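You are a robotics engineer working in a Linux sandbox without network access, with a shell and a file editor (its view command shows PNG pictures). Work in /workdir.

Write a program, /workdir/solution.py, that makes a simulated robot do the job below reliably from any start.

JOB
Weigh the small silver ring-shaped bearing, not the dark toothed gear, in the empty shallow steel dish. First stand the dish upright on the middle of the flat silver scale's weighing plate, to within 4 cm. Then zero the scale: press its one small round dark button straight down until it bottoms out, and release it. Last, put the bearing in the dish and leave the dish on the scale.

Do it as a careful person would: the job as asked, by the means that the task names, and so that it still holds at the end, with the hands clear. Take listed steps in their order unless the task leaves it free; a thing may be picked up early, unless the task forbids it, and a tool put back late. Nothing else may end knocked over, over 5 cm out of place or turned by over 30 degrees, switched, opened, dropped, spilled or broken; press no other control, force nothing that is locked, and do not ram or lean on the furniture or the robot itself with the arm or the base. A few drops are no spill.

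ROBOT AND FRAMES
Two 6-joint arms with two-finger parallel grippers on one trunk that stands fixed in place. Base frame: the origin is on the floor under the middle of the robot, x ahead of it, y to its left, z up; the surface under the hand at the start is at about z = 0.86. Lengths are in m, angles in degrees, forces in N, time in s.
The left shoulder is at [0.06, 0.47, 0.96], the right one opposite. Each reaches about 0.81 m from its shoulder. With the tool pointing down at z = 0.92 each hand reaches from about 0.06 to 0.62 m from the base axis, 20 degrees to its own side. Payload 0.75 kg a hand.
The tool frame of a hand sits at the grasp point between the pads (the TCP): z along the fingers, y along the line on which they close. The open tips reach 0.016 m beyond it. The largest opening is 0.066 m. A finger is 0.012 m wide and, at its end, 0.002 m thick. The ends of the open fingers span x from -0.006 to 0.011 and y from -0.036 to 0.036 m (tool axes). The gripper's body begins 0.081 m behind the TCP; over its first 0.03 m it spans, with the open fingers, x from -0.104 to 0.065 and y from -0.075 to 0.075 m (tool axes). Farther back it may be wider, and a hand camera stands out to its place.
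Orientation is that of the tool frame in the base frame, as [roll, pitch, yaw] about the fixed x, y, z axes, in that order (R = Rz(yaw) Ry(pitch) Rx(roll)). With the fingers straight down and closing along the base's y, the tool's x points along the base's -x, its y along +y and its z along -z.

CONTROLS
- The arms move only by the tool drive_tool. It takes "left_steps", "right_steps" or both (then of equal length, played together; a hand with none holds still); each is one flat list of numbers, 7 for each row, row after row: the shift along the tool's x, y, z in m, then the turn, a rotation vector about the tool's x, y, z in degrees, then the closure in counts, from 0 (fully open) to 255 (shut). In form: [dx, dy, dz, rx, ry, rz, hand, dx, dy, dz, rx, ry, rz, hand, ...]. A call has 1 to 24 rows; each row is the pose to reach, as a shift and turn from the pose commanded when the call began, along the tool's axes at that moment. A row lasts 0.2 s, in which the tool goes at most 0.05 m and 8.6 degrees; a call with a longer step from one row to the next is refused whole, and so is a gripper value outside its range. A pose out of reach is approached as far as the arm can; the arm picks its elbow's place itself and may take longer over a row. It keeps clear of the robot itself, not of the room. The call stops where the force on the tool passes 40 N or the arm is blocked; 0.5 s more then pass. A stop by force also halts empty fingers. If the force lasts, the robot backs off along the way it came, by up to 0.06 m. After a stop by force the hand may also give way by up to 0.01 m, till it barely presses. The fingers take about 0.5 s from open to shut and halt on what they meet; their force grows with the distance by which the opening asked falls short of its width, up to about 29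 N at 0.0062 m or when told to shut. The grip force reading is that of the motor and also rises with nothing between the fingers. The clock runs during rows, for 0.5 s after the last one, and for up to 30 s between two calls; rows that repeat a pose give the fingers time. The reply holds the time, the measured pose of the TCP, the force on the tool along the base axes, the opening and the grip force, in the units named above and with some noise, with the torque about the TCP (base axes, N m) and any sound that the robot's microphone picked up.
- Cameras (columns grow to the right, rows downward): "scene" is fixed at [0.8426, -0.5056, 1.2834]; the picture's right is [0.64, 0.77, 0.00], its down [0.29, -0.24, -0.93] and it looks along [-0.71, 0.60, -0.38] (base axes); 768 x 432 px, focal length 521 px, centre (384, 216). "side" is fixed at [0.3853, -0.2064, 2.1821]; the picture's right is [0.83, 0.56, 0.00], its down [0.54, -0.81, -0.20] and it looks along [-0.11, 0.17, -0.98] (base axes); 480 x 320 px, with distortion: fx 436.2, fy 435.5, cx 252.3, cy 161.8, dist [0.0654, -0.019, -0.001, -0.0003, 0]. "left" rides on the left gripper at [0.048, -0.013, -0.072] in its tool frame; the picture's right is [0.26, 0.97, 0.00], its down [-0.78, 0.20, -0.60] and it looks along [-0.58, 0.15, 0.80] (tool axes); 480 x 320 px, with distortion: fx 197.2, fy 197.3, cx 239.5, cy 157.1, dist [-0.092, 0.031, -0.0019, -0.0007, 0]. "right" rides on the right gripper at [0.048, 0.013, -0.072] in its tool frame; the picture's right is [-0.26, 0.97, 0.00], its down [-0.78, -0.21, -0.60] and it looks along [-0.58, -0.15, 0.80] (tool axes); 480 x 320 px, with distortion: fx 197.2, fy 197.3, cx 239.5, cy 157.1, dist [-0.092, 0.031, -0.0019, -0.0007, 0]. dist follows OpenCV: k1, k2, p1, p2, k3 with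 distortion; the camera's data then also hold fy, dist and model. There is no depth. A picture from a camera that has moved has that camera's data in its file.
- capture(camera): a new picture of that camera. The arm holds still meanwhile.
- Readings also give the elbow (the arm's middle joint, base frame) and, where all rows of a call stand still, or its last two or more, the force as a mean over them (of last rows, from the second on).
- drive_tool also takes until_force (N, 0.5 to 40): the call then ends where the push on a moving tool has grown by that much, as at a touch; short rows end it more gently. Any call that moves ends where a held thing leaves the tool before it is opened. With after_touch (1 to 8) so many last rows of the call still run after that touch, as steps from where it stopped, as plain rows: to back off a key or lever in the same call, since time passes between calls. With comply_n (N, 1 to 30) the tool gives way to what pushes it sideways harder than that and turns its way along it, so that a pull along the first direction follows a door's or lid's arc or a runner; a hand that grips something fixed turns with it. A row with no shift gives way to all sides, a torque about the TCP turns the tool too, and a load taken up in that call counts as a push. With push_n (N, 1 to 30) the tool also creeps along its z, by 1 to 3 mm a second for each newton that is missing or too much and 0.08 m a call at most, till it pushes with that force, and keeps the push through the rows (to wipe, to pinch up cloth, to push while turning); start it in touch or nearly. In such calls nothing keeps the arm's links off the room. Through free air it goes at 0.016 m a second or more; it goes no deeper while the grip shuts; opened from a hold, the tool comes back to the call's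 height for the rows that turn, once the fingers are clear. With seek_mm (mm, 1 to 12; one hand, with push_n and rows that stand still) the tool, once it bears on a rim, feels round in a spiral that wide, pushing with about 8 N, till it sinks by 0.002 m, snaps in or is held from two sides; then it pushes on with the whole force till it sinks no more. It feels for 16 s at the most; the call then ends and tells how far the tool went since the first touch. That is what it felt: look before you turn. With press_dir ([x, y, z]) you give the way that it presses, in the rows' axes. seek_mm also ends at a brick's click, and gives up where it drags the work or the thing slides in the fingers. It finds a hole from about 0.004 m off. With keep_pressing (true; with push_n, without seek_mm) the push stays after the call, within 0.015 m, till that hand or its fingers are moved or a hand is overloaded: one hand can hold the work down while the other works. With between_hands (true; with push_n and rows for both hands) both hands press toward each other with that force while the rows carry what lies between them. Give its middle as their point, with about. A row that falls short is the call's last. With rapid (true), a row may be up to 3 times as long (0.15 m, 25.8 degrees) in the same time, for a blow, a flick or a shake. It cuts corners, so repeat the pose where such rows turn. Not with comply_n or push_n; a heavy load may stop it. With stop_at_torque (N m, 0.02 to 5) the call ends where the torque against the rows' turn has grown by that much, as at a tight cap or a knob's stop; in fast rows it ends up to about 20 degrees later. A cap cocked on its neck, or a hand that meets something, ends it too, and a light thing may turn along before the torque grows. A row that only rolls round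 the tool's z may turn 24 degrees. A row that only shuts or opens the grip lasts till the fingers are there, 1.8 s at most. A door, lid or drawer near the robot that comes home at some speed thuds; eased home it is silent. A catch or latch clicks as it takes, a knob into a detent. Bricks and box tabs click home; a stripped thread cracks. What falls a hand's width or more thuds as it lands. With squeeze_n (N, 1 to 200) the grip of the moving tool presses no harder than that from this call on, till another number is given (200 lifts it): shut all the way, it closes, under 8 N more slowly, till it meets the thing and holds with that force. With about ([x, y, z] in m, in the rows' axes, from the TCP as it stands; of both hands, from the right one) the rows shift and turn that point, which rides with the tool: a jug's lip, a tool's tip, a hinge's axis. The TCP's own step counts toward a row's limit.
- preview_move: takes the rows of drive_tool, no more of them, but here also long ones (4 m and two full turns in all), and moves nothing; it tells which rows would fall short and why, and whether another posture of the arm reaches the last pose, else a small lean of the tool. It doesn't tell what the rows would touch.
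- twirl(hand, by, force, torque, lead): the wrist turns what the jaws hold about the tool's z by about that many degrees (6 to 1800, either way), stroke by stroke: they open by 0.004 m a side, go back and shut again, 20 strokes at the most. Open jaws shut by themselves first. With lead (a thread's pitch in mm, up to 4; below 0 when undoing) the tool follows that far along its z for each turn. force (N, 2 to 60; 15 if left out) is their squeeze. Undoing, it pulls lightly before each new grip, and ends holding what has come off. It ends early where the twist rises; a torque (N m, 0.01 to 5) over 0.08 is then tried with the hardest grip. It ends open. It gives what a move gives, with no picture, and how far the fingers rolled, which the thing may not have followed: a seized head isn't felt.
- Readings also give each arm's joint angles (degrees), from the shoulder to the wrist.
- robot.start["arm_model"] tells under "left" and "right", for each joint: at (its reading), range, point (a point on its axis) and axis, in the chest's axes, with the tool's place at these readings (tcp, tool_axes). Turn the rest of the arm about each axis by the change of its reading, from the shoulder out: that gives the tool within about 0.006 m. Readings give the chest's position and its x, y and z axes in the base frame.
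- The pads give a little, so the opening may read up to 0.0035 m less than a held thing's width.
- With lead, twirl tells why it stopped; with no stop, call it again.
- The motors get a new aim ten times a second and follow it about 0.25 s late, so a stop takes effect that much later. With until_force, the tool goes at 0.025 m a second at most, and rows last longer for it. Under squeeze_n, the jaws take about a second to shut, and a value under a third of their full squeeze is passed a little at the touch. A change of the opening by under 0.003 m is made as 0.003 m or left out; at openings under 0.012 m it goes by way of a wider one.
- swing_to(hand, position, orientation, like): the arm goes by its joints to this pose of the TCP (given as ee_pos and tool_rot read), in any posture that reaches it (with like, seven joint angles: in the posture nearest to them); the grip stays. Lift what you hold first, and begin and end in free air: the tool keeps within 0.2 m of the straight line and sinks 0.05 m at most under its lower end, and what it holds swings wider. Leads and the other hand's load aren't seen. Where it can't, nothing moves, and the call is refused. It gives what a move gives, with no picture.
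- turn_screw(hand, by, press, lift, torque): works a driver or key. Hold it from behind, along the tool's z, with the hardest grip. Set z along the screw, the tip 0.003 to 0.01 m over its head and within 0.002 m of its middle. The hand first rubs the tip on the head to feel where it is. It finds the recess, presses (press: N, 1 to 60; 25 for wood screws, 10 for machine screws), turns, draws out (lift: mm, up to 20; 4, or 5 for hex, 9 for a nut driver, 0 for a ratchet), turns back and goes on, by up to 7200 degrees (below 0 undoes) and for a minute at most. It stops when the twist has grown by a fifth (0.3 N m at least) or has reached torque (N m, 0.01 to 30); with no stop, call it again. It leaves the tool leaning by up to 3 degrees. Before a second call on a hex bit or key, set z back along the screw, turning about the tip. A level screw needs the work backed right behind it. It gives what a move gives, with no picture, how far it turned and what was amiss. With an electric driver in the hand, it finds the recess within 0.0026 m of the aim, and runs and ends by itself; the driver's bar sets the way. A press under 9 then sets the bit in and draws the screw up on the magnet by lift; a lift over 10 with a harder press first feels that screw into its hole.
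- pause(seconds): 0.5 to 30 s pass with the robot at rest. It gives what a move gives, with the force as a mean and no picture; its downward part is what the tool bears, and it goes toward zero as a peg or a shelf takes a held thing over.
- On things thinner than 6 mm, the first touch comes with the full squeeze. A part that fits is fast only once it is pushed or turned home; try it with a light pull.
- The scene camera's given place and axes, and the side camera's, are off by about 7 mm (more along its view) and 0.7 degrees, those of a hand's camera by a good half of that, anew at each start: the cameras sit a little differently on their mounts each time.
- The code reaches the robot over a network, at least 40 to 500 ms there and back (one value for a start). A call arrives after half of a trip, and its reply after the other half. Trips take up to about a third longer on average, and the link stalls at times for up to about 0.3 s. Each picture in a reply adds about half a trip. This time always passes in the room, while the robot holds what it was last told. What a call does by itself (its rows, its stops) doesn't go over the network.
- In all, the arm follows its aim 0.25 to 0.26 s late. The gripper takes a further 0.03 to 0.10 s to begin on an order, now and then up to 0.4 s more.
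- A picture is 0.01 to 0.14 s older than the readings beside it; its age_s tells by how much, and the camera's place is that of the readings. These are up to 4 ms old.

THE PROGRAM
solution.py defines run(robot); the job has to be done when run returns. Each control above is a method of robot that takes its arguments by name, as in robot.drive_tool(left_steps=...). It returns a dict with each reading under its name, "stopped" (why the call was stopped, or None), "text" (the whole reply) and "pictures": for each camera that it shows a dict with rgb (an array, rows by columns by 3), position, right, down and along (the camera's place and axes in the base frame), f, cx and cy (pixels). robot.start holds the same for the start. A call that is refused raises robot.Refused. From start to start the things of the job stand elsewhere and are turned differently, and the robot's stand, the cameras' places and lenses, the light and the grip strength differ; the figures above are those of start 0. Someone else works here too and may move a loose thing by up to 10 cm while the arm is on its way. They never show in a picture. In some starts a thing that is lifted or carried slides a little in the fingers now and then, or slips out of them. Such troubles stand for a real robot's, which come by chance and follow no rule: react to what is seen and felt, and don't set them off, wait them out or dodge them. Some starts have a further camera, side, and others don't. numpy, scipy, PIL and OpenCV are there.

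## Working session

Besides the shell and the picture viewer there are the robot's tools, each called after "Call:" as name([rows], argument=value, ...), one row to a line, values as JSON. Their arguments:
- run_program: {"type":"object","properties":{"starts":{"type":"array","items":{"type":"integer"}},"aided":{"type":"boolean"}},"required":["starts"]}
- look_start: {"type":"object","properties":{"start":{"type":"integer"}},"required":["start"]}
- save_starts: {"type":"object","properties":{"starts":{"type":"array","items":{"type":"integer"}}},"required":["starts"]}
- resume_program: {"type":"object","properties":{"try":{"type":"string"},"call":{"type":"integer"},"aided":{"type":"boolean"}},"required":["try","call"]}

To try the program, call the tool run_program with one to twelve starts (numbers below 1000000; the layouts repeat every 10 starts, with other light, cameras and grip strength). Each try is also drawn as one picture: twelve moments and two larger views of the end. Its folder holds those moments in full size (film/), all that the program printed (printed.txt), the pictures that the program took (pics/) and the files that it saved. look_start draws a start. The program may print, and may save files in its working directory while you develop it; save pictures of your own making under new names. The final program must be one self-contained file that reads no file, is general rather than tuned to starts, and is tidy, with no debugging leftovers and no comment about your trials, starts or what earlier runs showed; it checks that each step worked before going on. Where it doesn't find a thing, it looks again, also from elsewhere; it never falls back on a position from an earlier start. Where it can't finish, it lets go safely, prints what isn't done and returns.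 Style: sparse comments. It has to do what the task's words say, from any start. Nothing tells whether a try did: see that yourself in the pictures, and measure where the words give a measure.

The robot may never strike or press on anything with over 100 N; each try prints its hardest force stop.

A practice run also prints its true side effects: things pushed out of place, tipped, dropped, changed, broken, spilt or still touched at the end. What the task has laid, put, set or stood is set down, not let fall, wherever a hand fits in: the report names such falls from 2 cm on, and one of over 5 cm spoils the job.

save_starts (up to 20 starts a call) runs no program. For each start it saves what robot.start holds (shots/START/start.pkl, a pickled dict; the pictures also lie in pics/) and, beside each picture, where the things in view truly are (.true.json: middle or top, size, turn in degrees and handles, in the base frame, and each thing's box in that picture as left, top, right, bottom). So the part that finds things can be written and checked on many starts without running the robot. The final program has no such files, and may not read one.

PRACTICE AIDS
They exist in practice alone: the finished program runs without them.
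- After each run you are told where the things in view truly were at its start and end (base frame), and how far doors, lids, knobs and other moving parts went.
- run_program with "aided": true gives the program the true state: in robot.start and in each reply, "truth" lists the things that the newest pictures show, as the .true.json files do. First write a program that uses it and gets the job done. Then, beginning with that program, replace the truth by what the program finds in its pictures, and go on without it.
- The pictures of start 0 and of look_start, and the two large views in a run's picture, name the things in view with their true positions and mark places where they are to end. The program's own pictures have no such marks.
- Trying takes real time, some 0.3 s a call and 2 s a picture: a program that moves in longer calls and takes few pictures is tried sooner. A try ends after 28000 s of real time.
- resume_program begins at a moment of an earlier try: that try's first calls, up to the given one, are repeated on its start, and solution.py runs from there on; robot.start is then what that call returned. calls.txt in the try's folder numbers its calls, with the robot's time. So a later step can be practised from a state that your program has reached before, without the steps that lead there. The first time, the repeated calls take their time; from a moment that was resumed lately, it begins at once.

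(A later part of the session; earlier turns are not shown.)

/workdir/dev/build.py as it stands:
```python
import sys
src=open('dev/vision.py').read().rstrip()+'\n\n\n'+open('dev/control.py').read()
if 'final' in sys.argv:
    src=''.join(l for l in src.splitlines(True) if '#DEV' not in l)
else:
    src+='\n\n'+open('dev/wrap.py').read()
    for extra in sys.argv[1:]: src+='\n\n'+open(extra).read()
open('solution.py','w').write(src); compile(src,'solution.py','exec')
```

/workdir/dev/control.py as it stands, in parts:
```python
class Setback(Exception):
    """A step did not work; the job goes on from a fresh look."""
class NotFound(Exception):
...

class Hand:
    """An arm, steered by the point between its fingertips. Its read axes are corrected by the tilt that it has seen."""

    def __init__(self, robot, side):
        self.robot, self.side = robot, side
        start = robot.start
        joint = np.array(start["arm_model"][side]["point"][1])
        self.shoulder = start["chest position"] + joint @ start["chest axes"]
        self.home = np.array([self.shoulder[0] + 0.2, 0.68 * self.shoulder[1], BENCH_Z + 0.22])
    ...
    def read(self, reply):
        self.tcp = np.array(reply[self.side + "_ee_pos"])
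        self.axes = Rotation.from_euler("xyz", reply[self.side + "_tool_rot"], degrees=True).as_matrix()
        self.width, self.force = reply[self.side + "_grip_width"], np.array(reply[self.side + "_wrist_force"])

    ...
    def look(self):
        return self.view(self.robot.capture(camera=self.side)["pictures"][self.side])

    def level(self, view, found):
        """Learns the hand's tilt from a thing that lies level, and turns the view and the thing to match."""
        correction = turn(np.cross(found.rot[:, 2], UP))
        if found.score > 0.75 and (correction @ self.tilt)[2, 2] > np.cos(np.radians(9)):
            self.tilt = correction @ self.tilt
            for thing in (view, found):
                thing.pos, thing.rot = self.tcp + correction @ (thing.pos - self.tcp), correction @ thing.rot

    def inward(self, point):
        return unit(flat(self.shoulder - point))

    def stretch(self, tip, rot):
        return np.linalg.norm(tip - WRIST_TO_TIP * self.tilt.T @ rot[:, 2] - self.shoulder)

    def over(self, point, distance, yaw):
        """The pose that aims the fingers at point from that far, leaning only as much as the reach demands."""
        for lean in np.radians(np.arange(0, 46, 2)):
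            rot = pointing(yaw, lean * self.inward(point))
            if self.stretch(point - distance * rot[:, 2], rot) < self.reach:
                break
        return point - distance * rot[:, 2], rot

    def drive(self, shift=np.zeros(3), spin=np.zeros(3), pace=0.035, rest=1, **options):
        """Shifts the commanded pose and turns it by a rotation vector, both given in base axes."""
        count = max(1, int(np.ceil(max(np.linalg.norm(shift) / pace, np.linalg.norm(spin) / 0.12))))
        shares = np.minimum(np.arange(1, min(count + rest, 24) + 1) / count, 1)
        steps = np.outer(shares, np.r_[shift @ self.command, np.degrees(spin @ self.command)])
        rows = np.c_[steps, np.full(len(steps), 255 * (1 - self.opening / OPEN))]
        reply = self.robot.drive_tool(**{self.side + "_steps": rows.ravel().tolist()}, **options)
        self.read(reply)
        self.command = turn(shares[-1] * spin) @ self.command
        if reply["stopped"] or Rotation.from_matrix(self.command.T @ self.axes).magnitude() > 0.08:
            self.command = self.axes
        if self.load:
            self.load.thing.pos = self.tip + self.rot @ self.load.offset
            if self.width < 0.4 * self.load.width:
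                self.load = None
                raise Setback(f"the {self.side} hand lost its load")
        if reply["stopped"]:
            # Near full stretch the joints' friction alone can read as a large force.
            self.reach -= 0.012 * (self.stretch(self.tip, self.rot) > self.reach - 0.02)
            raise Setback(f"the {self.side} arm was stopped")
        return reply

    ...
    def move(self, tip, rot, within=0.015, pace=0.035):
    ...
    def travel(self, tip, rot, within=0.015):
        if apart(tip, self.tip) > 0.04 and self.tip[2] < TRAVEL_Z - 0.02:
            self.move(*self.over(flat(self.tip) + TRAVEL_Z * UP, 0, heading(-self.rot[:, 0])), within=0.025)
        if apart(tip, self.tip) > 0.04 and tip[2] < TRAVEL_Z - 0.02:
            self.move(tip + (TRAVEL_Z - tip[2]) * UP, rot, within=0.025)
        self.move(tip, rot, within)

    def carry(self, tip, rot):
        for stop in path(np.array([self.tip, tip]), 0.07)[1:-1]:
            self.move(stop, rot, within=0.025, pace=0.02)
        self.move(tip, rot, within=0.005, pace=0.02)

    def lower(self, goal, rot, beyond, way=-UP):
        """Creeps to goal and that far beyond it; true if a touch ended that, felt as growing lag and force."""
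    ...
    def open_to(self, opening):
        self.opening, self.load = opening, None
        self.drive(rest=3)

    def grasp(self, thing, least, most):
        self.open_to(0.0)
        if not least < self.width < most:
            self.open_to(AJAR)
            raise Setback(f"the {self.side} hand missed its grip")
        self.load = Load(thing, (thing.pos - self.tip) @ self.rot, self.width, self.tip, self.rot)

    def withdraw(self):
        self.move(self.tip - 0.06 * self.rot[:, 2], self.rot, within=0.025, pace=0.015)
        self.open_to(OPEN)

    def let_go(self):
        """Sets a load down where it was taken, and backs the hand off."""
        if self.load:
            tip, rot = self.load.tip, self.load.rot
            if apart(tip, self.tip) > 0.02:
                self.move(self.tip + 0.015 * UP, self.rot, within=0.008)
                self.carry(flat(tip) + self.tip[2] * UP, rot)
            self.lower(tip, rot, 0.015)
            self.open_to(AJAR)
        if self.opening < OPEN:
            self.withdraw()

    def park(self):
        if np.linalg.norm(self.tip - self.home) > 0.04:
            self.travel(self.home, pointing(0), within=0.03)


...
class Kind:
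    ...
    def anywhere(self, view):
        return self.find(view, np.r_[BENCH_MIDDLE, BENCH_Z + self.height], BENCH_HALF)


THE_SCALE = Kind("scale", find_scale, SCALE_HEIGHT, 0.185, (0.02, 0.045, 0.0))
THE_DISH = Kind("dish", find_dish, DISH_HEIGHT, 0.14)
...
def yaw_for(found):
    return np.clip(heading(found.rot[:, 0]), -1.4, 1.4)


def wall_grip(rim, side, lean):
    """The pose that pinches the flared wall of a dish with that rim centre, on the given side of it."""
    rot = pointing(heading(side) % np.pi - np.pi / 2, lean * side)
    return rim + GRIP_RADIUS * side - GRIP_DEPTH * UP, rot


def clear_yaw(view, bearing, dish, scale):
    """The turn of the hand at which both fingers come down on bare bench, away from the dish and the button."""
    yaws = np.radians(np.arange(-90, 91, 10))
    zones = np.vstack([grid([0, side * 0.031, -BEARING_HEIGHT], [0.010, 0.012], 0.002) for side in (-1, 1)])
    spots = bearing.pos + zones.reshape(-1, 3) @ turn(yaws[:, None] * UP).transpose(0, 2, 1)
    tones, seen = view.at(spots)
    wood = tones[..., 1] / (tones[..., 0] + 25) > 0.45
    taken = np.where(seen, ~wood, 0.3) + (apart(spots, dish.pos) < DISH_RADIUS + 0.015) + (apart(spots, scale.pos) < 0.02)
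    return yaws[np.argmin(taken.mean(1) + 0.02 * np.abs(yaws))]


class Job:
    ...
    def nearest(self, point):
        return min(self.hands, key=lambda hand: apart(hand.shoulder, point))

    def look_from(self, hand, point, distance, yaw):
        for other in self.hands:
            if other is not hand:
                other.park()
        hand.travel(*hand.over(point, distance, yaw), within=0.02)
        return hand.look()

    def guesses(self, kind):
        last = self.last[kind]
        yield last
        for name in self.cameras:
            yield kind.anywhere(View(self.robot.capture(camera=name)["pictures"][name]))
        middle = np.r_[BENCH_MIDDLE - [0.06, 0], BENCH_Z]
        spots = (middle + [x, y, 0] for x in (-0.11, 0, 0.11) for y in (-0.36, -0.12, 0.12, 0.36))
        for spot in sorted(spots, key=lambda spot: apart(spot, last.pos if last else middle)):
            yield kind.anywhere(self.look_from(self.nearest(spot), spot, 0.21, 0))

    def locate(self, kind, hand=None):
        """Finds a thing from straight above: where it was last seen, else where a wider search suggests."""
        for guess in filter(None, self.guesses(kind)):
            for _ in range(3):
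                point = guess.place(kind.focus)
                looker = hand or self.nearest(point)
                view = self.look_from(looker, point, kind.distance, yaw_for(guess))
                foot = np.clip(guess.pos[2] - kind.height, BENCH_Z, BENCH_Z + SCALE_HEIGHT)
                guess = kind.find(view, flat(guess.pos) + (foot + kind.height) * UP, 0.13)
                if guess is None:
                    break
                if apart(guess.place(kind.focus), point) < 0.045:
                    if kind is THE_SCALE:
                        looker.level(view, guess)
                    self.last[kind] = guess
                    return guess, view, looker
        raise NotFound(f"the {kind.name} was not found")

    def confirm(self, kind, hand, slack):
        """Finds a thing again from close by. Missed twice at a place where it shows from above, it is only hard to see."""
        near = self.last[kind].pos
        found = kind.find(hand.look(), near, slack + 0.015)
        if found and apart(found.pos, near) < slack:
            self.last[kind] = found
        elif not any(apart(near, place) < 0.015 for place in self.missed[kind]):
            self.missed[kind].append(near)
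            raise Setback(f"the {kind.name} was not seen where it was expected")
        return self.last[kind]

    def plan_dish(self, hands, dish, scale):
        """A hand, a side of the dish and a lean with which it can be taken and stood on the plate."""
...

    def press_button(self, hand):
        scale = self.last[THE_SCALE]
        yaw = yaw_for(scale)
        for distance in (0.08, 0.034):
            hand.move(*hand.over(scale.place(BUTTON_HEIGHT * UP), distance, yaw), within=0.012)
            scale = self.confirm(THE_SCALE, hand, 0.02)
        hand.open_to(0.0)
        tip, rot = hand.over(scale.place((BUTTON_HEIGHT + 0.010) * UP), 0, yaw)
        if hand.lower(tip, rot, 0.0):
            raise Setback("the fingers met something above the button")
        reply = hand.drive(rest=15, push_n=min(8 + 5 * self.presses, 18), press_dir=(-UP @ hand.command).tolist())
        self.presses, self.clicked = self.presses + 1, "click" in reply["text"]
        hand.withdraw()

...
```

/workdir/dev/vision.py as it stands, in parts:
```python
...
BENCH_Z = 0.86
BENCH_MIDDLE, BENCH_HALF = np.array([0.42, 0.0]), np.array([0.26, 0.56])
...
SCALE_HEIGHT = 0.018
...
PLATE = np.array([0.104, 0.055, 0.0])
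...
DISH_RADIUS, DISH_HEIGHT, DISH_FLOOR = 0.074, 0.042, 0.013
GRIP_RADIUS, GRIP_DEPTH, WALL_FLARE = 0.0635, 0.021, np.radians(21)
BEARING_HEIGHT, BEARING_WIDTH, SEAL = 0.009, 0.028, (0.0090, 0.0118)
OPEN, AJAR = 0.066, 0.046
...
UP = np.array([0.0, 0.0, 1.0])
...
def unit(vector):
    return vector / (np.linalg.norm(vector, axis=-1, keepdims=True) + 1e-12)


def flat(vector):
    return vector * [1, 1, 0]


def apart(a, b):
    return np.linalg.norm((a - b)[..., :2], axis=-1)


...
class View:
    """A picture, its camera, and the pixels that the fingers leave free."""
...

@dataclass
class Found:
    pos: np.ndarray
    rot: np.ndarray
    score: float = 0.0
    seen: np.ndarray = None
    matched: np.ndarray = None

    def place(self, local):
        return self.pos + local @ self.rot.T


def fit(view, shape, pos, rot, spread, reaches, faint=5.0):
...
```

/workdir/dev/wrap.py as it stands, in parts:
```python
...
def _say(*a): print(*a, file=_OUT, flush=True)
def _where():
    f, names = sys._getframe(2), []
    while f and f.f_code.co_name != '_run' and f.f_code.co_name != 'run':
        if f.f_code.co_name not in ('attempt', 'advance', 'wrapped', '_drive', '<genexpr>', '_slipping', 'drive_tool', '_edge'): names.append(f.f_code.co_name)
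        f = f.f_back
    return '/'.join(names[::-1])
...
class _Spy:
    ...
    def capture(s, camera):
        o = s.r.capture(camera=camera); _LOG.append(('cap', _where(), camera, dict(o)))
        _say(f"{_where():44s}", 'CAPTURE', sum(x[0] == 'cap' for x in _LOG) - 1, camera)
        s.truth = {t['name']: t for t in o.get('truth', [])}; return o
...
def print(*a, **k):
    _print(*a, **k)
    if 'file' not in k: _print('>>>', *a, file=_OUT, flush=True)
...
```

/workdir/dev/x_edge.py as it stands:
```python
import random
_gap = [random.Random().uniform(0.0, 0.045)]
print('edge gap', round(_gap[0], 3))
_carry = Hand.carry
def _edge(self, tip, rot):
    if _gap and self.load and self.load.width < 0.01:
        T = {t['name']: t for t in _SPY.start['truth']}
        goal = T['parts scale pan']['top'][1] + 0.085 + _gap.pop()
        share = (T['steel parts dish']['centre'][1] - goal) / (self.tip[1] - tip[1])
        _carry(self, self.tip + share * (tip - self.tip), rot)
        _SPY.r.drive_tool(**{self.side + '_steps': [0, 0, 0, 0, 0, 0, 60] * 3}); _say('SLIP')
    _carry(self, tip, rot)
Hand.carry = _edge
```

View /workdir/dev/v.png

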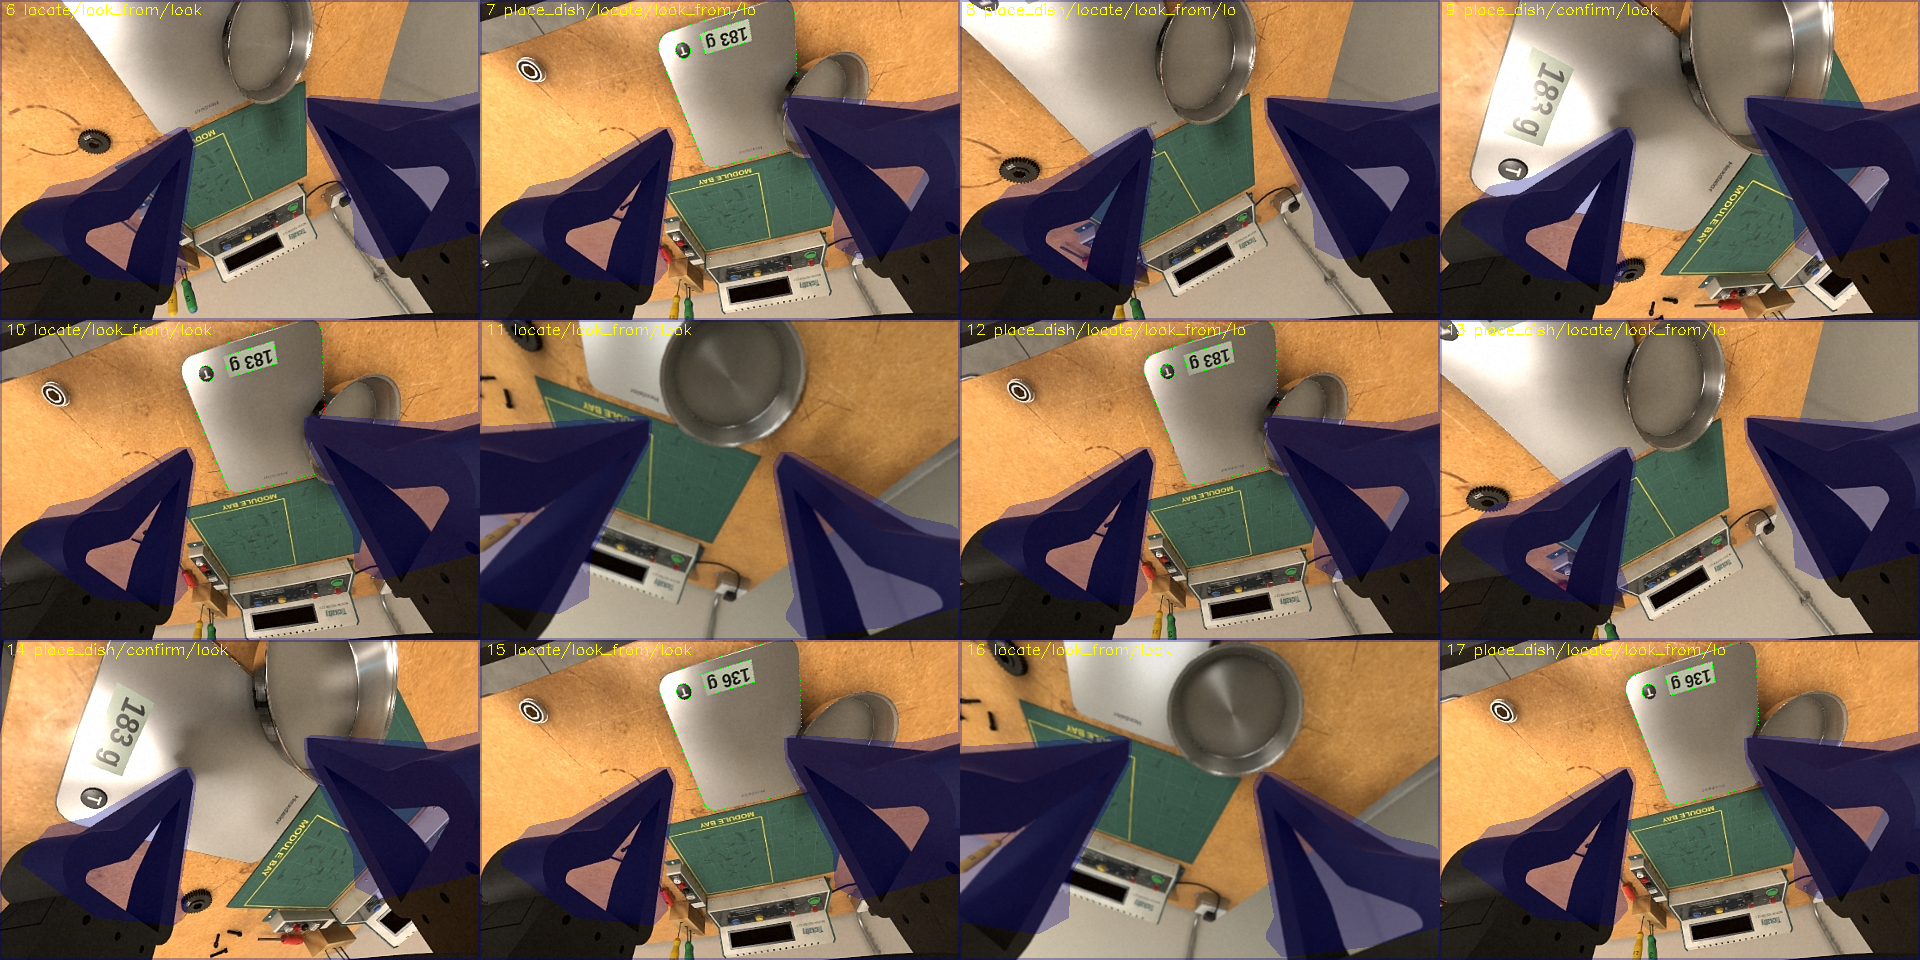

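```bash
cd /workdir; cat > dev/x_relay.py <<'E'
REACH = 0.495
_press = Job.press_button
def _hard(self, hand):
    self.presses = 2; _press(self, hand); self.presses = 1
Job.press_button = _hard
_n = {'put_bearing/carry': 2, 'place_dish/carry': 3}
_dt = _Spy.drive_tool
def _slipping(s, **k):
    o = _dt(s, **k); w = _where()
    for key in _n:
        if key in w:
            _n[key] -= 1
            if _n[key] == 0: o = dict(o, stopped='fake'); _say('FAKE STOP')
    return o
_Spy.drive_tool = _slipping
E
sed -i "s/'drive_tool', '_edge')/'drive_tool', '_edge', '_hard')/" dev/wrap.py
python dev/build.py dev/x_relay.py
```

```text
(no output)
```

Call:
run_program(starts=[321,332,343,356], aided=true)

```text
start 321: the program ran to its end; ended at 309 s after 235 calls; force stops 0; side effects: none; picture: runs/010_start321/film.png
truly, at the start (base frame, m): steel parts dish middle [0.326, 0.229, 0.881], turned -70.0 degrees; parts scale pan top [0.388, -0.1, 0.878], turned -90.0 degrees; parts scale tare button middle [0.284, -0.155, 0.879], slid to -0.0 (shut 0.0, open 0.002); flanged bearing middle [0.267, -0.356, 0.864], turned 180.0 degrees; parts scale middle [0.37, -0.1, 0.869], turned -90.0 degrees; spur gear middle [0.44, -0.28, 0.866], turned -90.0 degrees; gear drawer middle [0.455, -0.06, 0.71], slid to 0.0 (shut 0.0, open 0.4)
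truly, at the end (base frame, m): steel parts dish middle [0.397, -0.095, 0.899], turned -86.0 degrees; parts scale pan top [0.388, -0.1, 0.878], turned -90.0 degrees; parts scale tare button middle [0.284, -0.155, 0.879], slid to -0.0 (shut 0.0, open 0.002); flanged bearing middle [0.393, -0.093, 0.896], turned -180.0 degrees; spur gear middle [0.44, -0.28, 0.866], turned -90.0 degrees; parts scale middle [0.37, -0.1, 0.869], turned -90.0 degrees; cap screw middle [0.537, -0.388, 0.864], turned -152.0 degrees; cap screw middle [0.564, -0.365, 0.864], turned -97.0 degrees; cap screw middle [0.57, -0.437, 0.864], turned -42.0 degrees
truly, parts that move: parts scale tare button slides from 0 (shut) to 2 (open) mm: -0 at the start, -0 to 2 on the way, -0 at the end; gear drawer slides from 0 (shut) to 400 (open) mm: 0 at the start, 0 to 0 on the way, 0 at the end; wheel drawer slides from 0 (shut) to 400 (open) mm: 0 at the start, 0 to 0 on the way, 0 at the end
Setback: the right arm was stopped.
Setback: the right arm was stopped.
digits 2
Done: the bearing lies in the dish on the zeroed scale.

start 332: the program ran to its end; ended at 327 s after 235 calls; force stops 0; side effects: none; picture: runs/010_start332/film.png
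truly, at the start (base frame, m): steel parts dish middle [0.433, 0.147, 0.881], turned 141.0 degrees; parts scale pan top [0.388, -0.15, 0.878], turned -90.0 degrees; parts scale tare button middle [0.284, -0.205, 0.879], slid to -0.0 (shut 0.0, open 0.002); flanged bearing middle [0.279, -0.324, 0.864], turned 166.0 degrees; parts scale middle [0.37, -0.15, 0.869], turned -90.0 degrees; spur gear middle [0.44, -0.33, 0.866], turned -90.0 degrees; cap screw middle [0.564, -0.415, 0.864], turned -97.0 degrees; rubber test mat middle [0.655, -0.153, 0.861], turned -90.0 degrees; gear drawer middle [0.455, -0.11, 0.71], slid to 0.0 (shut 0.0, open 0.4)
truly, at the end (base frame, m): steel parts dish middle [0.399, -0.146, 0.899], turned 133.0 degrees; parts scale pan top [0.388, -0.15, 0.878], turned -90.0 degrees; parts scale tare button middle [0.284, -0.205, 0.879], slid to -0.0 (shut 0.0, open 0.002); flanged bearing middle [0.396, -0.147, 0.896], turned 158.0 degrees; spur gear middle [0.44, -0.33, 0.866], turned -90.0 degrees; parts scale middle [0.37, -0.15, 0.869], turned -90.0 degrees; cap screw middle [0.537, -0.438, 0.864], turned -152.0 degrees; cap screw middle [0.564, -0.415, 0.864], turned -97.0 degrees; cap screw middle [0.57, -0.487, 0.864], turned -42.0 degrees
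truly, parts that move: parts scale tare button slides from 0 (shut) to 2 (open) mm: -0 at the start, -0 to 2 on the way, -0 at the end; gear drawer slides from 0 (shut) to 400 (open) mm: 0 at the start, 0 to 0 on the way, 0 at the end; wheel drawer slides from 0 (shut) to 400 (open) mm: 0 at the start, 0 to 0 on the way, 0 at the end
Setback: the right arm was stopped.
Setback: the right arm was stopped.
digits 2
Done: the bearing lies in the dish on the zeroed scale.

start 343: the program ran to its end; ended at 765 s after 544 calls; force stops 0; side effects: none; picture: runs/010_start343/film.png
truly, at the start (base frame, m): steel parts dish middle [0.417, 0.089, 0.881], turned -8.0 degrees; parts scale pan top [0.438, -0.1, 0.878], turned -90.0 degrees; parts scale tare button middle [0.334, -0.155, 0.879], slid to -0.0 (shut 0.0, open 0.002); flanged bearing middle [0.361, -0.277, 0.864], turned 32.0 degrees; spur gear middle [0.49, -0.28, 0.866], turned -90.0 degrees; parts scale middle [0.42, -0.1, 0.869], turned -90.0 degrees; cap screw middle [0.587, -0.388, 0.864], turned -152.0 degrees; cap screw middle [0.614, -0.365, 0.864], turned -97.0 degrees; cap screw middle [0.62, -0.437, 0.864], turned -42.0 degrees
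truly, at the end (base frame, m): steel parts dish middle [0.403, 0.1, 0.881], turned -8.0 degrees; parts scale pan top [0.438, -0.1, 0.878], turned -90.0 degrees; parts scale tare button middle [0.334, -0.155, 0.879], slid to -0.0 (shut 0.0, open 0.002); flanged bearing middle [0.361, -0.277, 0.864], turned 32.0 degrees; spur gear middle [0.49, -0.28, 0.866], turned -90.0 degrees; parts scale middle [0.42, -0.1, 0.869], turned -90.0 degrees; cap screw middle [0.587, -0.388, 0.864], turned -152.0 degrees; cap screw middle [0.614, -0.365, 0.864], turned -97.0 degrees; cap screw middle [0.62, -0.437, 0.864], turned -42.0 degrees
truly, parts that move: parts scale tare button slides from 0 (shut) to 2 (open) mm: -0 at the start, -0 to -0 on the way, -0 at the end; gear drawer slides from 0 (shut) to 400 (open) mm: 0 at the start, 0 to 0 on the way, 0 at the end
Setback: the dish was not seen where it was expected.
Setback: the left arm was stopped.
Setback: the right hand did not get to its place.
Setback: the right hand did not get to its place.
Setback: the right hand did not get to its place.
Setback: the right hand did not get to its place.
Setback: the right hand did not get to its place.
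Not done: stand the dish on the scale, zero the scale, put the bearing in the dish.

start 356: the program ran to its end; ended at 298 s after 196 calls; force stops 0; side effects: none; picture: runs/010_start356/film.png
truly, at the start (base frame, m): steel parts dish middle [0.409, 0.25, 0.881], turned -85.0 degrees; parts scale pan top [0.388, -0.05, 0.878], turned -90.0 degrees; parts scale tare button middle [0.284, -0.105, 0.879], slid to -0.0 (shut 0.0, open 0.002); flanged bearing middle [0.25, -0.309, 0.864], turned -38.0 degrees; parts scale middle [0.37, -0.05, 0.869], turned -90.0 degrees; spur gear middle [0.44, -0.23, 0.866], turned -90.0 degrees; cap screw middle [0.537, -0.338, 0.864], turned -152.0 degrees; cap screw middle [0.564, -0.315, 0.864], turned -97.0 degrees; gear drawer middle [0.455, -0.01, 0.71], slid to 0.0 (shut 0.0, open 0.4)
truly, at the end (base frame, m): steel parts dish middle [0.393, -0.06, 0.899], turned -94.0 degrees; parts scale pan top [0.388, -0.05, 0.878], turned -90.0 degrees; parts scale tare button middle [0.284, -0.105, 0.879], slid to -0.0 (shut 0.0, open 0.002); flanged bearing middle [0.395, -0.058, 0.896], turned -34.0 degrees; spur gear middle [0.44, -0.23, 0.866], turned -90.0 degrees; cap screw middle [0.537, -0.338, 0.864], turned -152.0 degrees; parts scale middle [0.37, -0.05, 0.869], turned -90.0 degrees; cap screw middle [0.564, -0.315, 0.864], turned -97.0 degrees; cap screw middle [0.57, -0.387, 0.864], turned -42.0 degrees
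truly, parts that move: parts scale tare button slides from 0 (shut) to 2 (open) mm: -0 at the start, -0 to 2 on the way, -0 at the end; gear drawer slides from 0 (shut) to 400 (open) mm: 0 at the start, 0 to 0 on the way, 0 at the end; wheel drawer slides from 0 (shut) to 400 (open) mm: 0 at the start, 0 to 0 on the way, 0 at the end
Setback: the left arm was stopped.
Setback: the right arm was stopped.
digits 2
Done: the bearing lies in the dish on the zeroed scale.
```

```bash
cd /workdir; python dev/summ.py 'runs/010_*' | cut -c1-420; grep -B9 -m1 "did not get" runs/010_start343/out.txt | cut -c1-190; python - <<'E'
import pickle,glob
for run in sorted(glob.glob('runs/010_*')+glob.glob('runs/009_*')):
  for e in pickle.load(open(run+'/log.pkl','rb')):
    if e[0]=='move' and e[1]=='press_button/drive':
        print(run[5:],[(t['centre'],t['tilt']) for t in e[3]['truth'] if t['name']=='parts scale'],e[3][e[2]+'_wrist_force'],end='; ')
E
```

```text
010_start321 foot (0.89, 0.905) tilt (3, 11) bz (0.932, 0.939) rel [(0.859, 1), (0.867, 10), (0.89, 18)] F [12.4, 14.6, 21.5, 22.9, 18.3] free 23 w [0.0042, 0.0038, 0.0035, 0.0285, 0.0285] (0.002, True)
       {'s': 0.95, 'd': 1.54, 'dc': 1.5, 'sc': 0.79, 'b': 0.72, 'bc': 0.84} none {} [('dish', 'let_go/open_to', [3, 3, -6]), ('dish', 'place_dish/open_to', [3, 3, -7])]
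010_start332 foot (0.893, 0.915) tilt (0, 10) bz (0.936, 0.948) rel [(0.859, 2), (0.872, 11), (0.894, 3)] F [13.2, 19.9, 20.3, 23.4, 15.6] free 23 w [0.0037, 0.0024, 0.0024, 0.0269, 0.0269] (0.002, True)
       {'s': 0.93, 'd': 1.58, 'dc': 1.86, 'sc': 0.83, 'b': 0.71, 'bc': 0.82} none {} [('dish', 'let_go/open_to', [1, 3, -6]), ('dish', 'place_dish/open_to', [3, 3, -7])]
010_start343 foot (0.898, 0.913) tilt (2, 4) bz None rel [(0.856, 4), (0.856, 3), (0.857, 3), (0.857, 3), (0.856, 4), (0.857, 2), (0.857, 2), (0.857, 2), (0.857, 2)] F [15.5, 9.5] free 27 w [0.0025, 0.0025, 0.0025, 0.0025, 0.0025, 0.0025, 0.0025, 0.0025, 0.0025, 0.0025] None
       {'s': 0.93, 'd': 2.45, 'dc': 1.75} none {'dc': 1} [('dish', 'place_dish/move', [15, 20, 0]), ('dish', 'place_dish/confirm', [25, 32, 0])]
010_start356 foot (0.893, 0.906) tilt (4, 6) bz (0.932, 0.937) rel [(0.872, 6), (0.892, 22)] F [9.2, 23.7, 22.1, 22.0, 16.7] free 19 w [0.0032, 0.0025, 0.0283, 0.0281] (0.002, True)
       {'s': 0.91, 'd': 1.63, 'dc': 1.56, 'sc': 0.78, 'b': 0.73, 'bc': 0.84} none {} [('bearing', 'put_bearing/open_to', [2, 1, -6])]
place_dish/locate/look_from/look             CAPTURE 58 right
    find scale 1.00 [ 0.3356 -0.1526  0.8756] [1.   1.   0.99] [1.   1.   0.83] [ 0.1  0.1 -0.3] err [ 1.6  2.4 -2.4]
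place_dish/locate/look_from/travel/move/drive r t672.6 cmd [ -8.8 149.5  78.8] p [0.3488 0.0145 1.0234] f [ -9.7 -16.4  -4.2] w 0.0661  
place_dish/locate/look_from/look             CAPTURE 59 right
    find dish 2.47 [0.3958 0.1014 0.906 ] err [-7.2  1.4  4. ]
place_dish/move/drive                        r t675.4 cmd [ 46.1  95.8 133.7] p [0.3464 0.0815 0.9949] f [-10.  -24.   -6.6] w 0.0661  
place_dish/move/drive                        r t676.4 cmd [-3.7 78.8 58.4] p [0.346  0.081  0.9937] f [ -6.  -15.2  -2.6] w 0.0661  
place_dish/move/drive                        r t677.3 cmd [-5.5 79.8 56.8] p [0.3451 0.0817 0.9938] f [1.5 1.6 4.3] w 0.0661  
place_dish/move/drive                        r t678.2 cmd [-6.3 78.8 57. ] p [0.3453 0.0817 0.9869] f [ -6.1 -13.9  -4.5] w 0.0661  
>>> Setback: the right hand did not get to its place.
009_start262 [([0.37, -0.15, 0.869], 0)] [4.0, 2.4, 15.7]; 009_start274 [([0.42, -0.1, 0.869], 0)] [0.0, 0.1, 13.8]; 009_start285 [([0.37, -0.101, 0.869], 0)] [2.3, 1.6, 13.8]; 009_start296 [([0.37, -0.05, 0.869], 0)] [-1.1, 0.0, 12.1]; 009_start307 [([0.37, -0.101, 0.869], 0)] [0.7, -1.0, 11.1]; 009_start319 [([0.42, -0.1, 0.869], 0)] [-0.2, -1.3, 11.7]; 010_start321 [([0.37, -0.1, 0.869], 0)] [-0.4, -0.8, 21.5]; 010_start332 [([0.37, -0.15, 0.869], 0)] [-4.7, -6.2, 20.3]; 010_start356 [([0.37, -0.05, 0.869], 0)] [0.8, -2.9, 22.1]; 
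```

```bash
cd /workdir; python - <<'E'
c=open('dev/control.py').read()
def rep(a,b):
    global c
    assert c.count(a)==1,(c.count(a),a)
    c=c.replace(a,b)
def between(a,b,new):
    global c
    i=c.index(a); j=c.index(b,i); c=c[:i]+new+c[j:]

between("@dataclass\nclass Load:","class Hand:",'''@dataclass
class Load:
    """A held thing: its place in the tool's axes, the opening, the pose at which it was taken, the height reached."""
    thing: Found
    offset: np.ndarray
    width: float
    tip: np.ndarray
    rot: np.ndarray
    height: float = 0.0


''')
rep('''            self.load.thing.pos = self.tip + self.rot @ self.load.offset
''','''            self.load.thing.pos = self.tip + self.rot @ self.load.offset
            self.load.height = max(self.load.height, self.tip[2])
''')
rep('''            tip, rot = self.load.tip, self.load.rot
            if apart(tip, self.tip) > 0.02:
                self.move(self.tip + 0.015 * UP, self.rot, within=0.008)
                self.carry(flat(tip) + self.tip[2] * UP, rot)
''','''            tip, rot, height = self.load.tip, self.load.rot, self.load.height
            if apart(tip, self.tip) > 0.02:
                self.move(flat(self.tip) + height * UP, self.rot, within=0.008, pace=0.015)
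                self.carry(flat(tip) + height * UP, rot)
''')
rep('''def clear_yaw(''','''def plan_grip(hand, rim, goal):
    """The least lean with which a hand can take the dish from rim to goal, and how far it still falls short."""
    for lean in WALL_FLARE + np.radians(np.arange(0, 11, 2)):
        poses = [wall_grip(centre + 0.02 * UP, hand.inward(goal), lean) for centre in (rim, goal)]
        short = max(hand.stretch(*pose) for pose in poses) - hand.reach - 0.003
        if short < 0:
            break
    return lean, short


def clear_yaw(''')
between("    def look_from(","    def guesses(",'''    def bring(self, hand, tip, rot, within):
        for other in self.hands:
            if other is not hand:
                other.park()
        hand.travel(tip, rot, within)

    def look_from(self, hand, point, distance, yaw):
        self.bring(hand, *hand.over(point, distance, yaw), within=0.02)
        return hand.look()

''')
between("    def guesses(","    def press_button(",'''    def guesses(self, kind):
        last = self.last[kind]
        yield from (last, last)
        for name in self.cameras:
            yield kind.anywhere(View(self.robot.capture(camera=name)["pictures"][name]))
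        middle = np.r_[BENCH_MIDDLE - [0.06, 0], BENCH_Z]
        spots = (middle + [x, y, 0] for x in (-0.11, 0, 0.11) for y in (-0.36, -0.12, 0.12, 0.36))
        for spot in sorted(spots, key=lambda spot: apart(spot, last.pos if last else middle)):
            yield kind.anywhere(self.look_from(self.nearest(spot), spot, 0.21, 0))

    def locate(self, kind, preferred=None):
        """Finds a thing from straight above: where it was last seen, else where a wider search suggests."""
        for guess in filter(None, self.guesses(kind)):
            for _ in range(3):
                point = guess.place(kind.focus)
                hand = preferred or self.nearest(point)
                view = self.look_from(hand, point, kind.distance, yaw_for(guess))
                foot = np.clip(guess.pos[2] - kind.height, BENCH_Z, BENCH_Z + SCALE_HEIGHT)
                guess = kind.find(view, flat(guess.pos) + (foot + kind.height) * UP, 0.13)
                if guess is None:
                    break
                if apart(guess.place(kind.focus), point) < 0.045:
                    if kind is THE_SCALE:
                        hand.level(view, guess)
                    self.last[kind] = guess
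                    return guess, view, hand
            preferred = None
        raise NotFound(f"the {kind.name} was not found")

    def confirm(self, kind, hand, slack):
        """Finds a thing again from close by. If that fails twice at one place, the view from above has to do."""
        near = self.last[kind].pos
        for _ in range(3):
            found = kind.find(hand.look(), near, slack + 0.015)
            if found is None or apart(found.pos, near) > slack:
                if any(apart(near, place) < 0.015 for place in self.missed[kind]):
                    break
                self.missed[kind].append(near)
                raise Setback(f"the {kind.name} was not seen where it was expected")
            before, self.last[kind] = self.last[kind], found
            if apart(found.pos, before.pos) < 0.007:
                break
        return self.last[kind]

    def place_dish(self, dish, scale):
        rim = scale.place(DISH_GOAL)
        hand = min(self.hands, key=lambda hand: plan_grip(hand, dish.pos, rim))
        # If neither hand reaches both the dish and the plate, the dish goes next to the scale first.
        relay = plan_grip(hand, dish.pos, rim)[1] > 0 and apart(dish.pos, rim) > BESIDE + 0.03
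        hand = self.nearest(dish.pos) if relay else hand
        rim = self.locate(THE_SCALE, hand)[0].place(DISH_GOAL)
        dish = self.locate(THE_DISH, hand)[0]
        if relay:
            rim += BESIDE * unit(flat(dish.pos - rim)) - SCALE_HEIGHT * UP
        tip, rot = wall_grip(dish.pos, hand.inward(rim), plan_grip(hand, dish.pos, rim)[0])
        grip = tip - dish.pos
        self.bring(hand, tip - 0.055 * rot[:, 2], rot, within=0.012)
        tip += flat(self.confirm(THE_DISH, hand, 0.025).pos - dish.pos)
        hand.open_to(AJAR)
        if hand.lower(tip, rot, 0.0, rot[:, 2]):
            hand.move(hand.tip - 0.01 * rot[:, 2], rot, within=0.004)
        hand.grasp(self.last[THE_DISH], 0.0008, 0.015)
        goal, lifted = rim + grip + (hand.tip[2] - tip[2]) * UP, hand.tip + 0.04 * UP
        hand.move(lifted, rot, within=0.006, pace=0.01)
        hand.carry(flat(goal) + lifted[2] * UP, rot)
        if not hand.lower(goal, rot, 0.03):
            raise Setback("the dish found nothing to stand on")
        hand.open_to(AJAR)
        hand.withdraw()

''')
open('dev/control.py','w').write(c)
v=open('dev/vision.py').read()
v=v.replace("GRIP_RADIUS, GRIP_DEPTH, WALL_FLARE","DISH_GOAL, BESIDE = PLATE + [0.004, 0.002, DISH_HEIGHT], 0.21\nGRIP_RADIUS, GRIP_DEPTH, WALL_FLARE")
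open('dev/vision.py','w').write(v)
E
python dev/build.py dev/x_edge.py
```

```text
(no output)
```

Call:
run_program(starts=[366,376,386,390], aided=true)

```text
start 366: the program ran to its end; ended at 189 s after 139 calls; force stops 0; side effects: none; picture: runs/011_start366/film.png
truly, at the start (base frame, m): steel parts dish middle [0.409, 0.25, 0.881], turned -85.0 degrees; parts scale pan top [0.388, -0.05, 0.878], turned -90.0 degrees; parts scale tare button middle [0.284, -0.105, 0.879], slid to -0.0 (shut 0.0, open 0.002); flanged bearing middle [0.25, -0.309, 0.864], turned -38.0 degrees; parts scale middle [0.37, -0.05, 0.869], turned -90.0 degrees; spur gear middle [0.44, -0.23, 0.866], turned -90.0 degrees; cap screw middle [0.537, -0.338, 0.864], turned -152.0 degrees; cap screw middle [0.564, -0.315, 0.864], turned -97.0 degrees; gear drawer middle [0.455, -0.01, 0.71], slid to 0.0 (shut 0.0, open 0.4)
truly, at the end (base frame, m): steel parts dish middle [0.397, -0.057, 0.899], turned -94.0 degrees; parts scale pan top [0.388, -0.051, 0.878], turned -90.0 degrees; parts scale tare button middle [0.284, -0.105, 0.879], slid to -0.0 (shut 0.0, open 0.002); flanged bearing middle [0.4, -0.057, 0.896], turned -38.0 degrees; spur gear middle [0.44, -0.23, 0.866], turned -90.0 degrees; cap screw middle [0.537, -0.338, 0.864], turned -152.0 degrees; parts scale middle [0.37, -0.051, 0.869], turned -90.0 degrees; cap screw middle [0.564, -0.315, 0.864], turned -97.0 degrees; cap screw middle [0.57, -0.387, 0.864], turned -42.0 degrees
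truly, parts that move: parts scale tare button slides from 0 (shut) to 2 (open) mm: -0 at the start, -0 to 2 on the way, -0 at the end; gear drawer slides from 0 (shut) to 400 (open) mm: 0 at the start, 0 to 0 on the way, 0 at the end; wheel drawer slides from 0 (shut) to 400 (open) mm: 0 at the start, 0 to 0 on the way, 0 at the end
edge gap 0.031
Setback: the left hand lost its load.
digits 2
Done: the bearing lies in the dish on the zeroed scale.

start 376: the program ran to its end; ended at 194 s after 133 calls; force stops 0; side effects: none; picture: runs/011_start376/film.png
truly, at the start (base frame, m): steel parts dish middle [0.409, 0.25, 0.881], turned -85.0 degrees; parts scale pan top [0.388, -0.05, 0.878], turned -90.0 degrees; parts scale tare button middle [0.284, -0.105, 0.879], slid to -0.0 (shut 0.0, open 0.002); flanged bearing middle [0.25, -0.309, 0.864], turned -38.0 degrees; parts scale middle [0.37, -0.05, 0.869], turned -90.0 degrees; spur gear middle [0.44, -0.23, 0.866], turned -90.0 degrees; cap screw middle [0.537, -0.338, 0.864], turned -152.0 degrees; cap screw middle [0.564, -0.315, 0.864], turned -97.0 degrees; cap screw middle [0.57, -0.387, 0.864], turned -42.0 degrees; rubber test mat middle [0.655, -0.053, 0.861], turned -90.0 degrees; gear drawer middle [0.455, -0.01, 0.71], slid to 0.0 (shut 0.0, open 0.4)
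truly, at the end (base frame, m): steel parts dish middle [0.394, -0.062, 0.899], turned -94.0 degrees; parts scale pan top [0.388, -0.05, 0.878], turned -90.0 degrees; parts scale tare button middle [0.284, -0.105, 0.879], slid to -0.0 (shut 0.0, open 0.002); flanged bearing middle [0.395, -0.06, 0.896], turned -38.0 degrees; spur gear middle [0.44, -0.23, 0.866], turned -90.0 degrees; cap screw middle [0.537, -0.338, 0.864], turned -152.0 degrees; parts scale middle [0.37, -0.05, 0.869], turned -90.0 degrees; cap screw middle [0.564, -0.315, 0.864], turned -97.0 degrees; cap screw middle [0.57, -0.387, 0.864], turned -42.0 degrees
truly, parts that move: parts scale tare button slides from 0 (shut) to 2 (open) mm: -0 at the start, -0 to 2 on the way, -0 at the end; gear drawer slides from 0 (shut) to 400 (open) mm: 0 at the start, 0 to 0 on the way, 0 at the end; wheel drawer slides from 0 (shut) to 400 (open) mm: 0 at the start, 0 to 0 on the way, 0 at the end
edge gap 0.012
Setback: the left hand lost its load.
digits 2
Done: the bearing lies in the dish on the zeroed scale.

start 386: the program ran to its end; ended at 186 s after 138 calls; force stops 0; side effects: none; picture: runs/011_start386/film.png
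truly, at the start (base frame, m): steel parts dish middle [0.409, 0.25, 0.881], turned -85.0 degrees; parts scale pan top [0.388, -0.05, 0.878], turned -90.0 degrees; parts scale tare button middle [0.284, -0.105, 0.879], slid to -0.0 (shut 0.0, open 0.002); flanged bearing middle [0.25, -0.309, 0.864], turned -38.0 degrees; parts scale middle [0.37, -0.05, 0.869], turned -90.0 degrees; spur gear middle [0.44, -0.23, 0.866], turned -90.0 degrees; cap screw middle [0.537, -0.338, 0.864], turned -152.0 degrees; cap screw middle [0.564, -0.315, 0.864], turned -97.0 degrees; gear drawer middle [0.455, -0.01, 0.71], slid to 0.0 (shut 0.0, open 0.4)
truly, at the end (base frame, m): steel parts dish middle [0.402, -0.06, 0.899], turned -94.0 degrees; parts scale pan top [0.388, -0.051, 0.878], turned -90.0 degrees; parts scale tare button middle [0.284, -0.105, 0.879], slid to -0.0 (shut 0.0, open 0.002); flanged bearing middle [0.403, -0.061, 0.896], turned -38.0 degrees; spur gear middle [0.44, -0.23, 0.866], turned -90.0 degrees; cap screw middle [0.537, -0.338, 0.864], turned -152.0 degrees; parts scale middle [0.37, -0.051, 0.869], turned -90.0 degrees; cap screw middle [0.564, -0.315, 0.864], turned -97.0 degrees; cap screw middle [0.57, -0.387, 0.864], turned -42.0 degrees
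truly, parts that move: parts scale tare button slides from 0 (shut) to 2 (open) mm: -0 at the start, -0 to 2 on the way, -0 at the end; gear drawer slides from 0 (shut) to 400 (open) mm: 0 at the start, 0 to 0 on the way, 0 at the end; wheel drawer slides from 0 (shut) to 400 (open) mm: 0 at the start, 0 to 0 on the way, 0 at the end
edge gap 0.014
Setback: the left hand lost its load.
digits 2
Done: the bearing lies in the dish on the zeroed scale.

start 390: the program ran to its end; ended at 383 s after 267 calls; force stops 0; side effects: none; picture: runs/011_start390/film.png
truly, at the start (base frame, m): steel parts dish middle [0.391, 0.199, 0.881], turned -58.0 degrees; parts scale pan top [0.388, -0.1, 0.878], turned -90.0 degrees; parts scale tare button middle [0.284, -0.155, 0.879], slid to -0.0 (shut 0.0, open 0.002); flanged bearing middle [0.384, -0.257, 0.864], turned -32.0 degrees; parts scale middle [0.37, -0.1, 0.869], turned -90.0 degrees; spur gear middle [0.44, -0.28, 0.866], turned -90.0 degrees; gear drawer middle [0.455, -0.06, 0.71], slid to 0.0 (shut 0.0, open 0.4); rubber test mat middle [0.655, -0.103, 0.861], turned -90.0 degrees
truly, at the end (base frame, m): steel parts dish middle [0.39, -0.102, 0.899], turned -65.0 degrees; parts scale pan top [0.388, -0.1, 0.878], turned -90.0 degrees; parts scale tare button middle [0.284, -0.155, 0.879], slid to -0.0 (shut 0.0, open 0.002); flanged bearing middle [0.394, -0.1, 0.896], turned -32.0 degrees; spur gear middle [0.44, -0.28, 0.866], turned -90.0 degrees; parts scale middle [0.37, -0.1, 0.869], turned -90.0 degrees; cap screw middle [0.537, -0.388, 0.864], turned -152.0 degrees; cap screw middle [0.564, -0.365, 0.864], turned -97.0 degrees; cap screw middle [0.57, -0.437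, 0.864], turned -42.0 degrees
truly, parts that move: parts scale tare button slides from 0 (shut) to 2 (open) mm: -0 at the start, -0 to 2 on the way, -0 at the end; gear drawer slides from 0 (shut) to 400 (open) mm: 0 at the start, 0 to 0 on the way, 0 at the end
edge gap 0.004
Setback: the dish was not seen where it was expected.
Setback: the left hand lost its load.
Setback: the dish was not seen where it was expected.
Setback: the dish found nothing to stand on.
digits 2
Done: the bearing lies in the dish on the zeroed scale.
```

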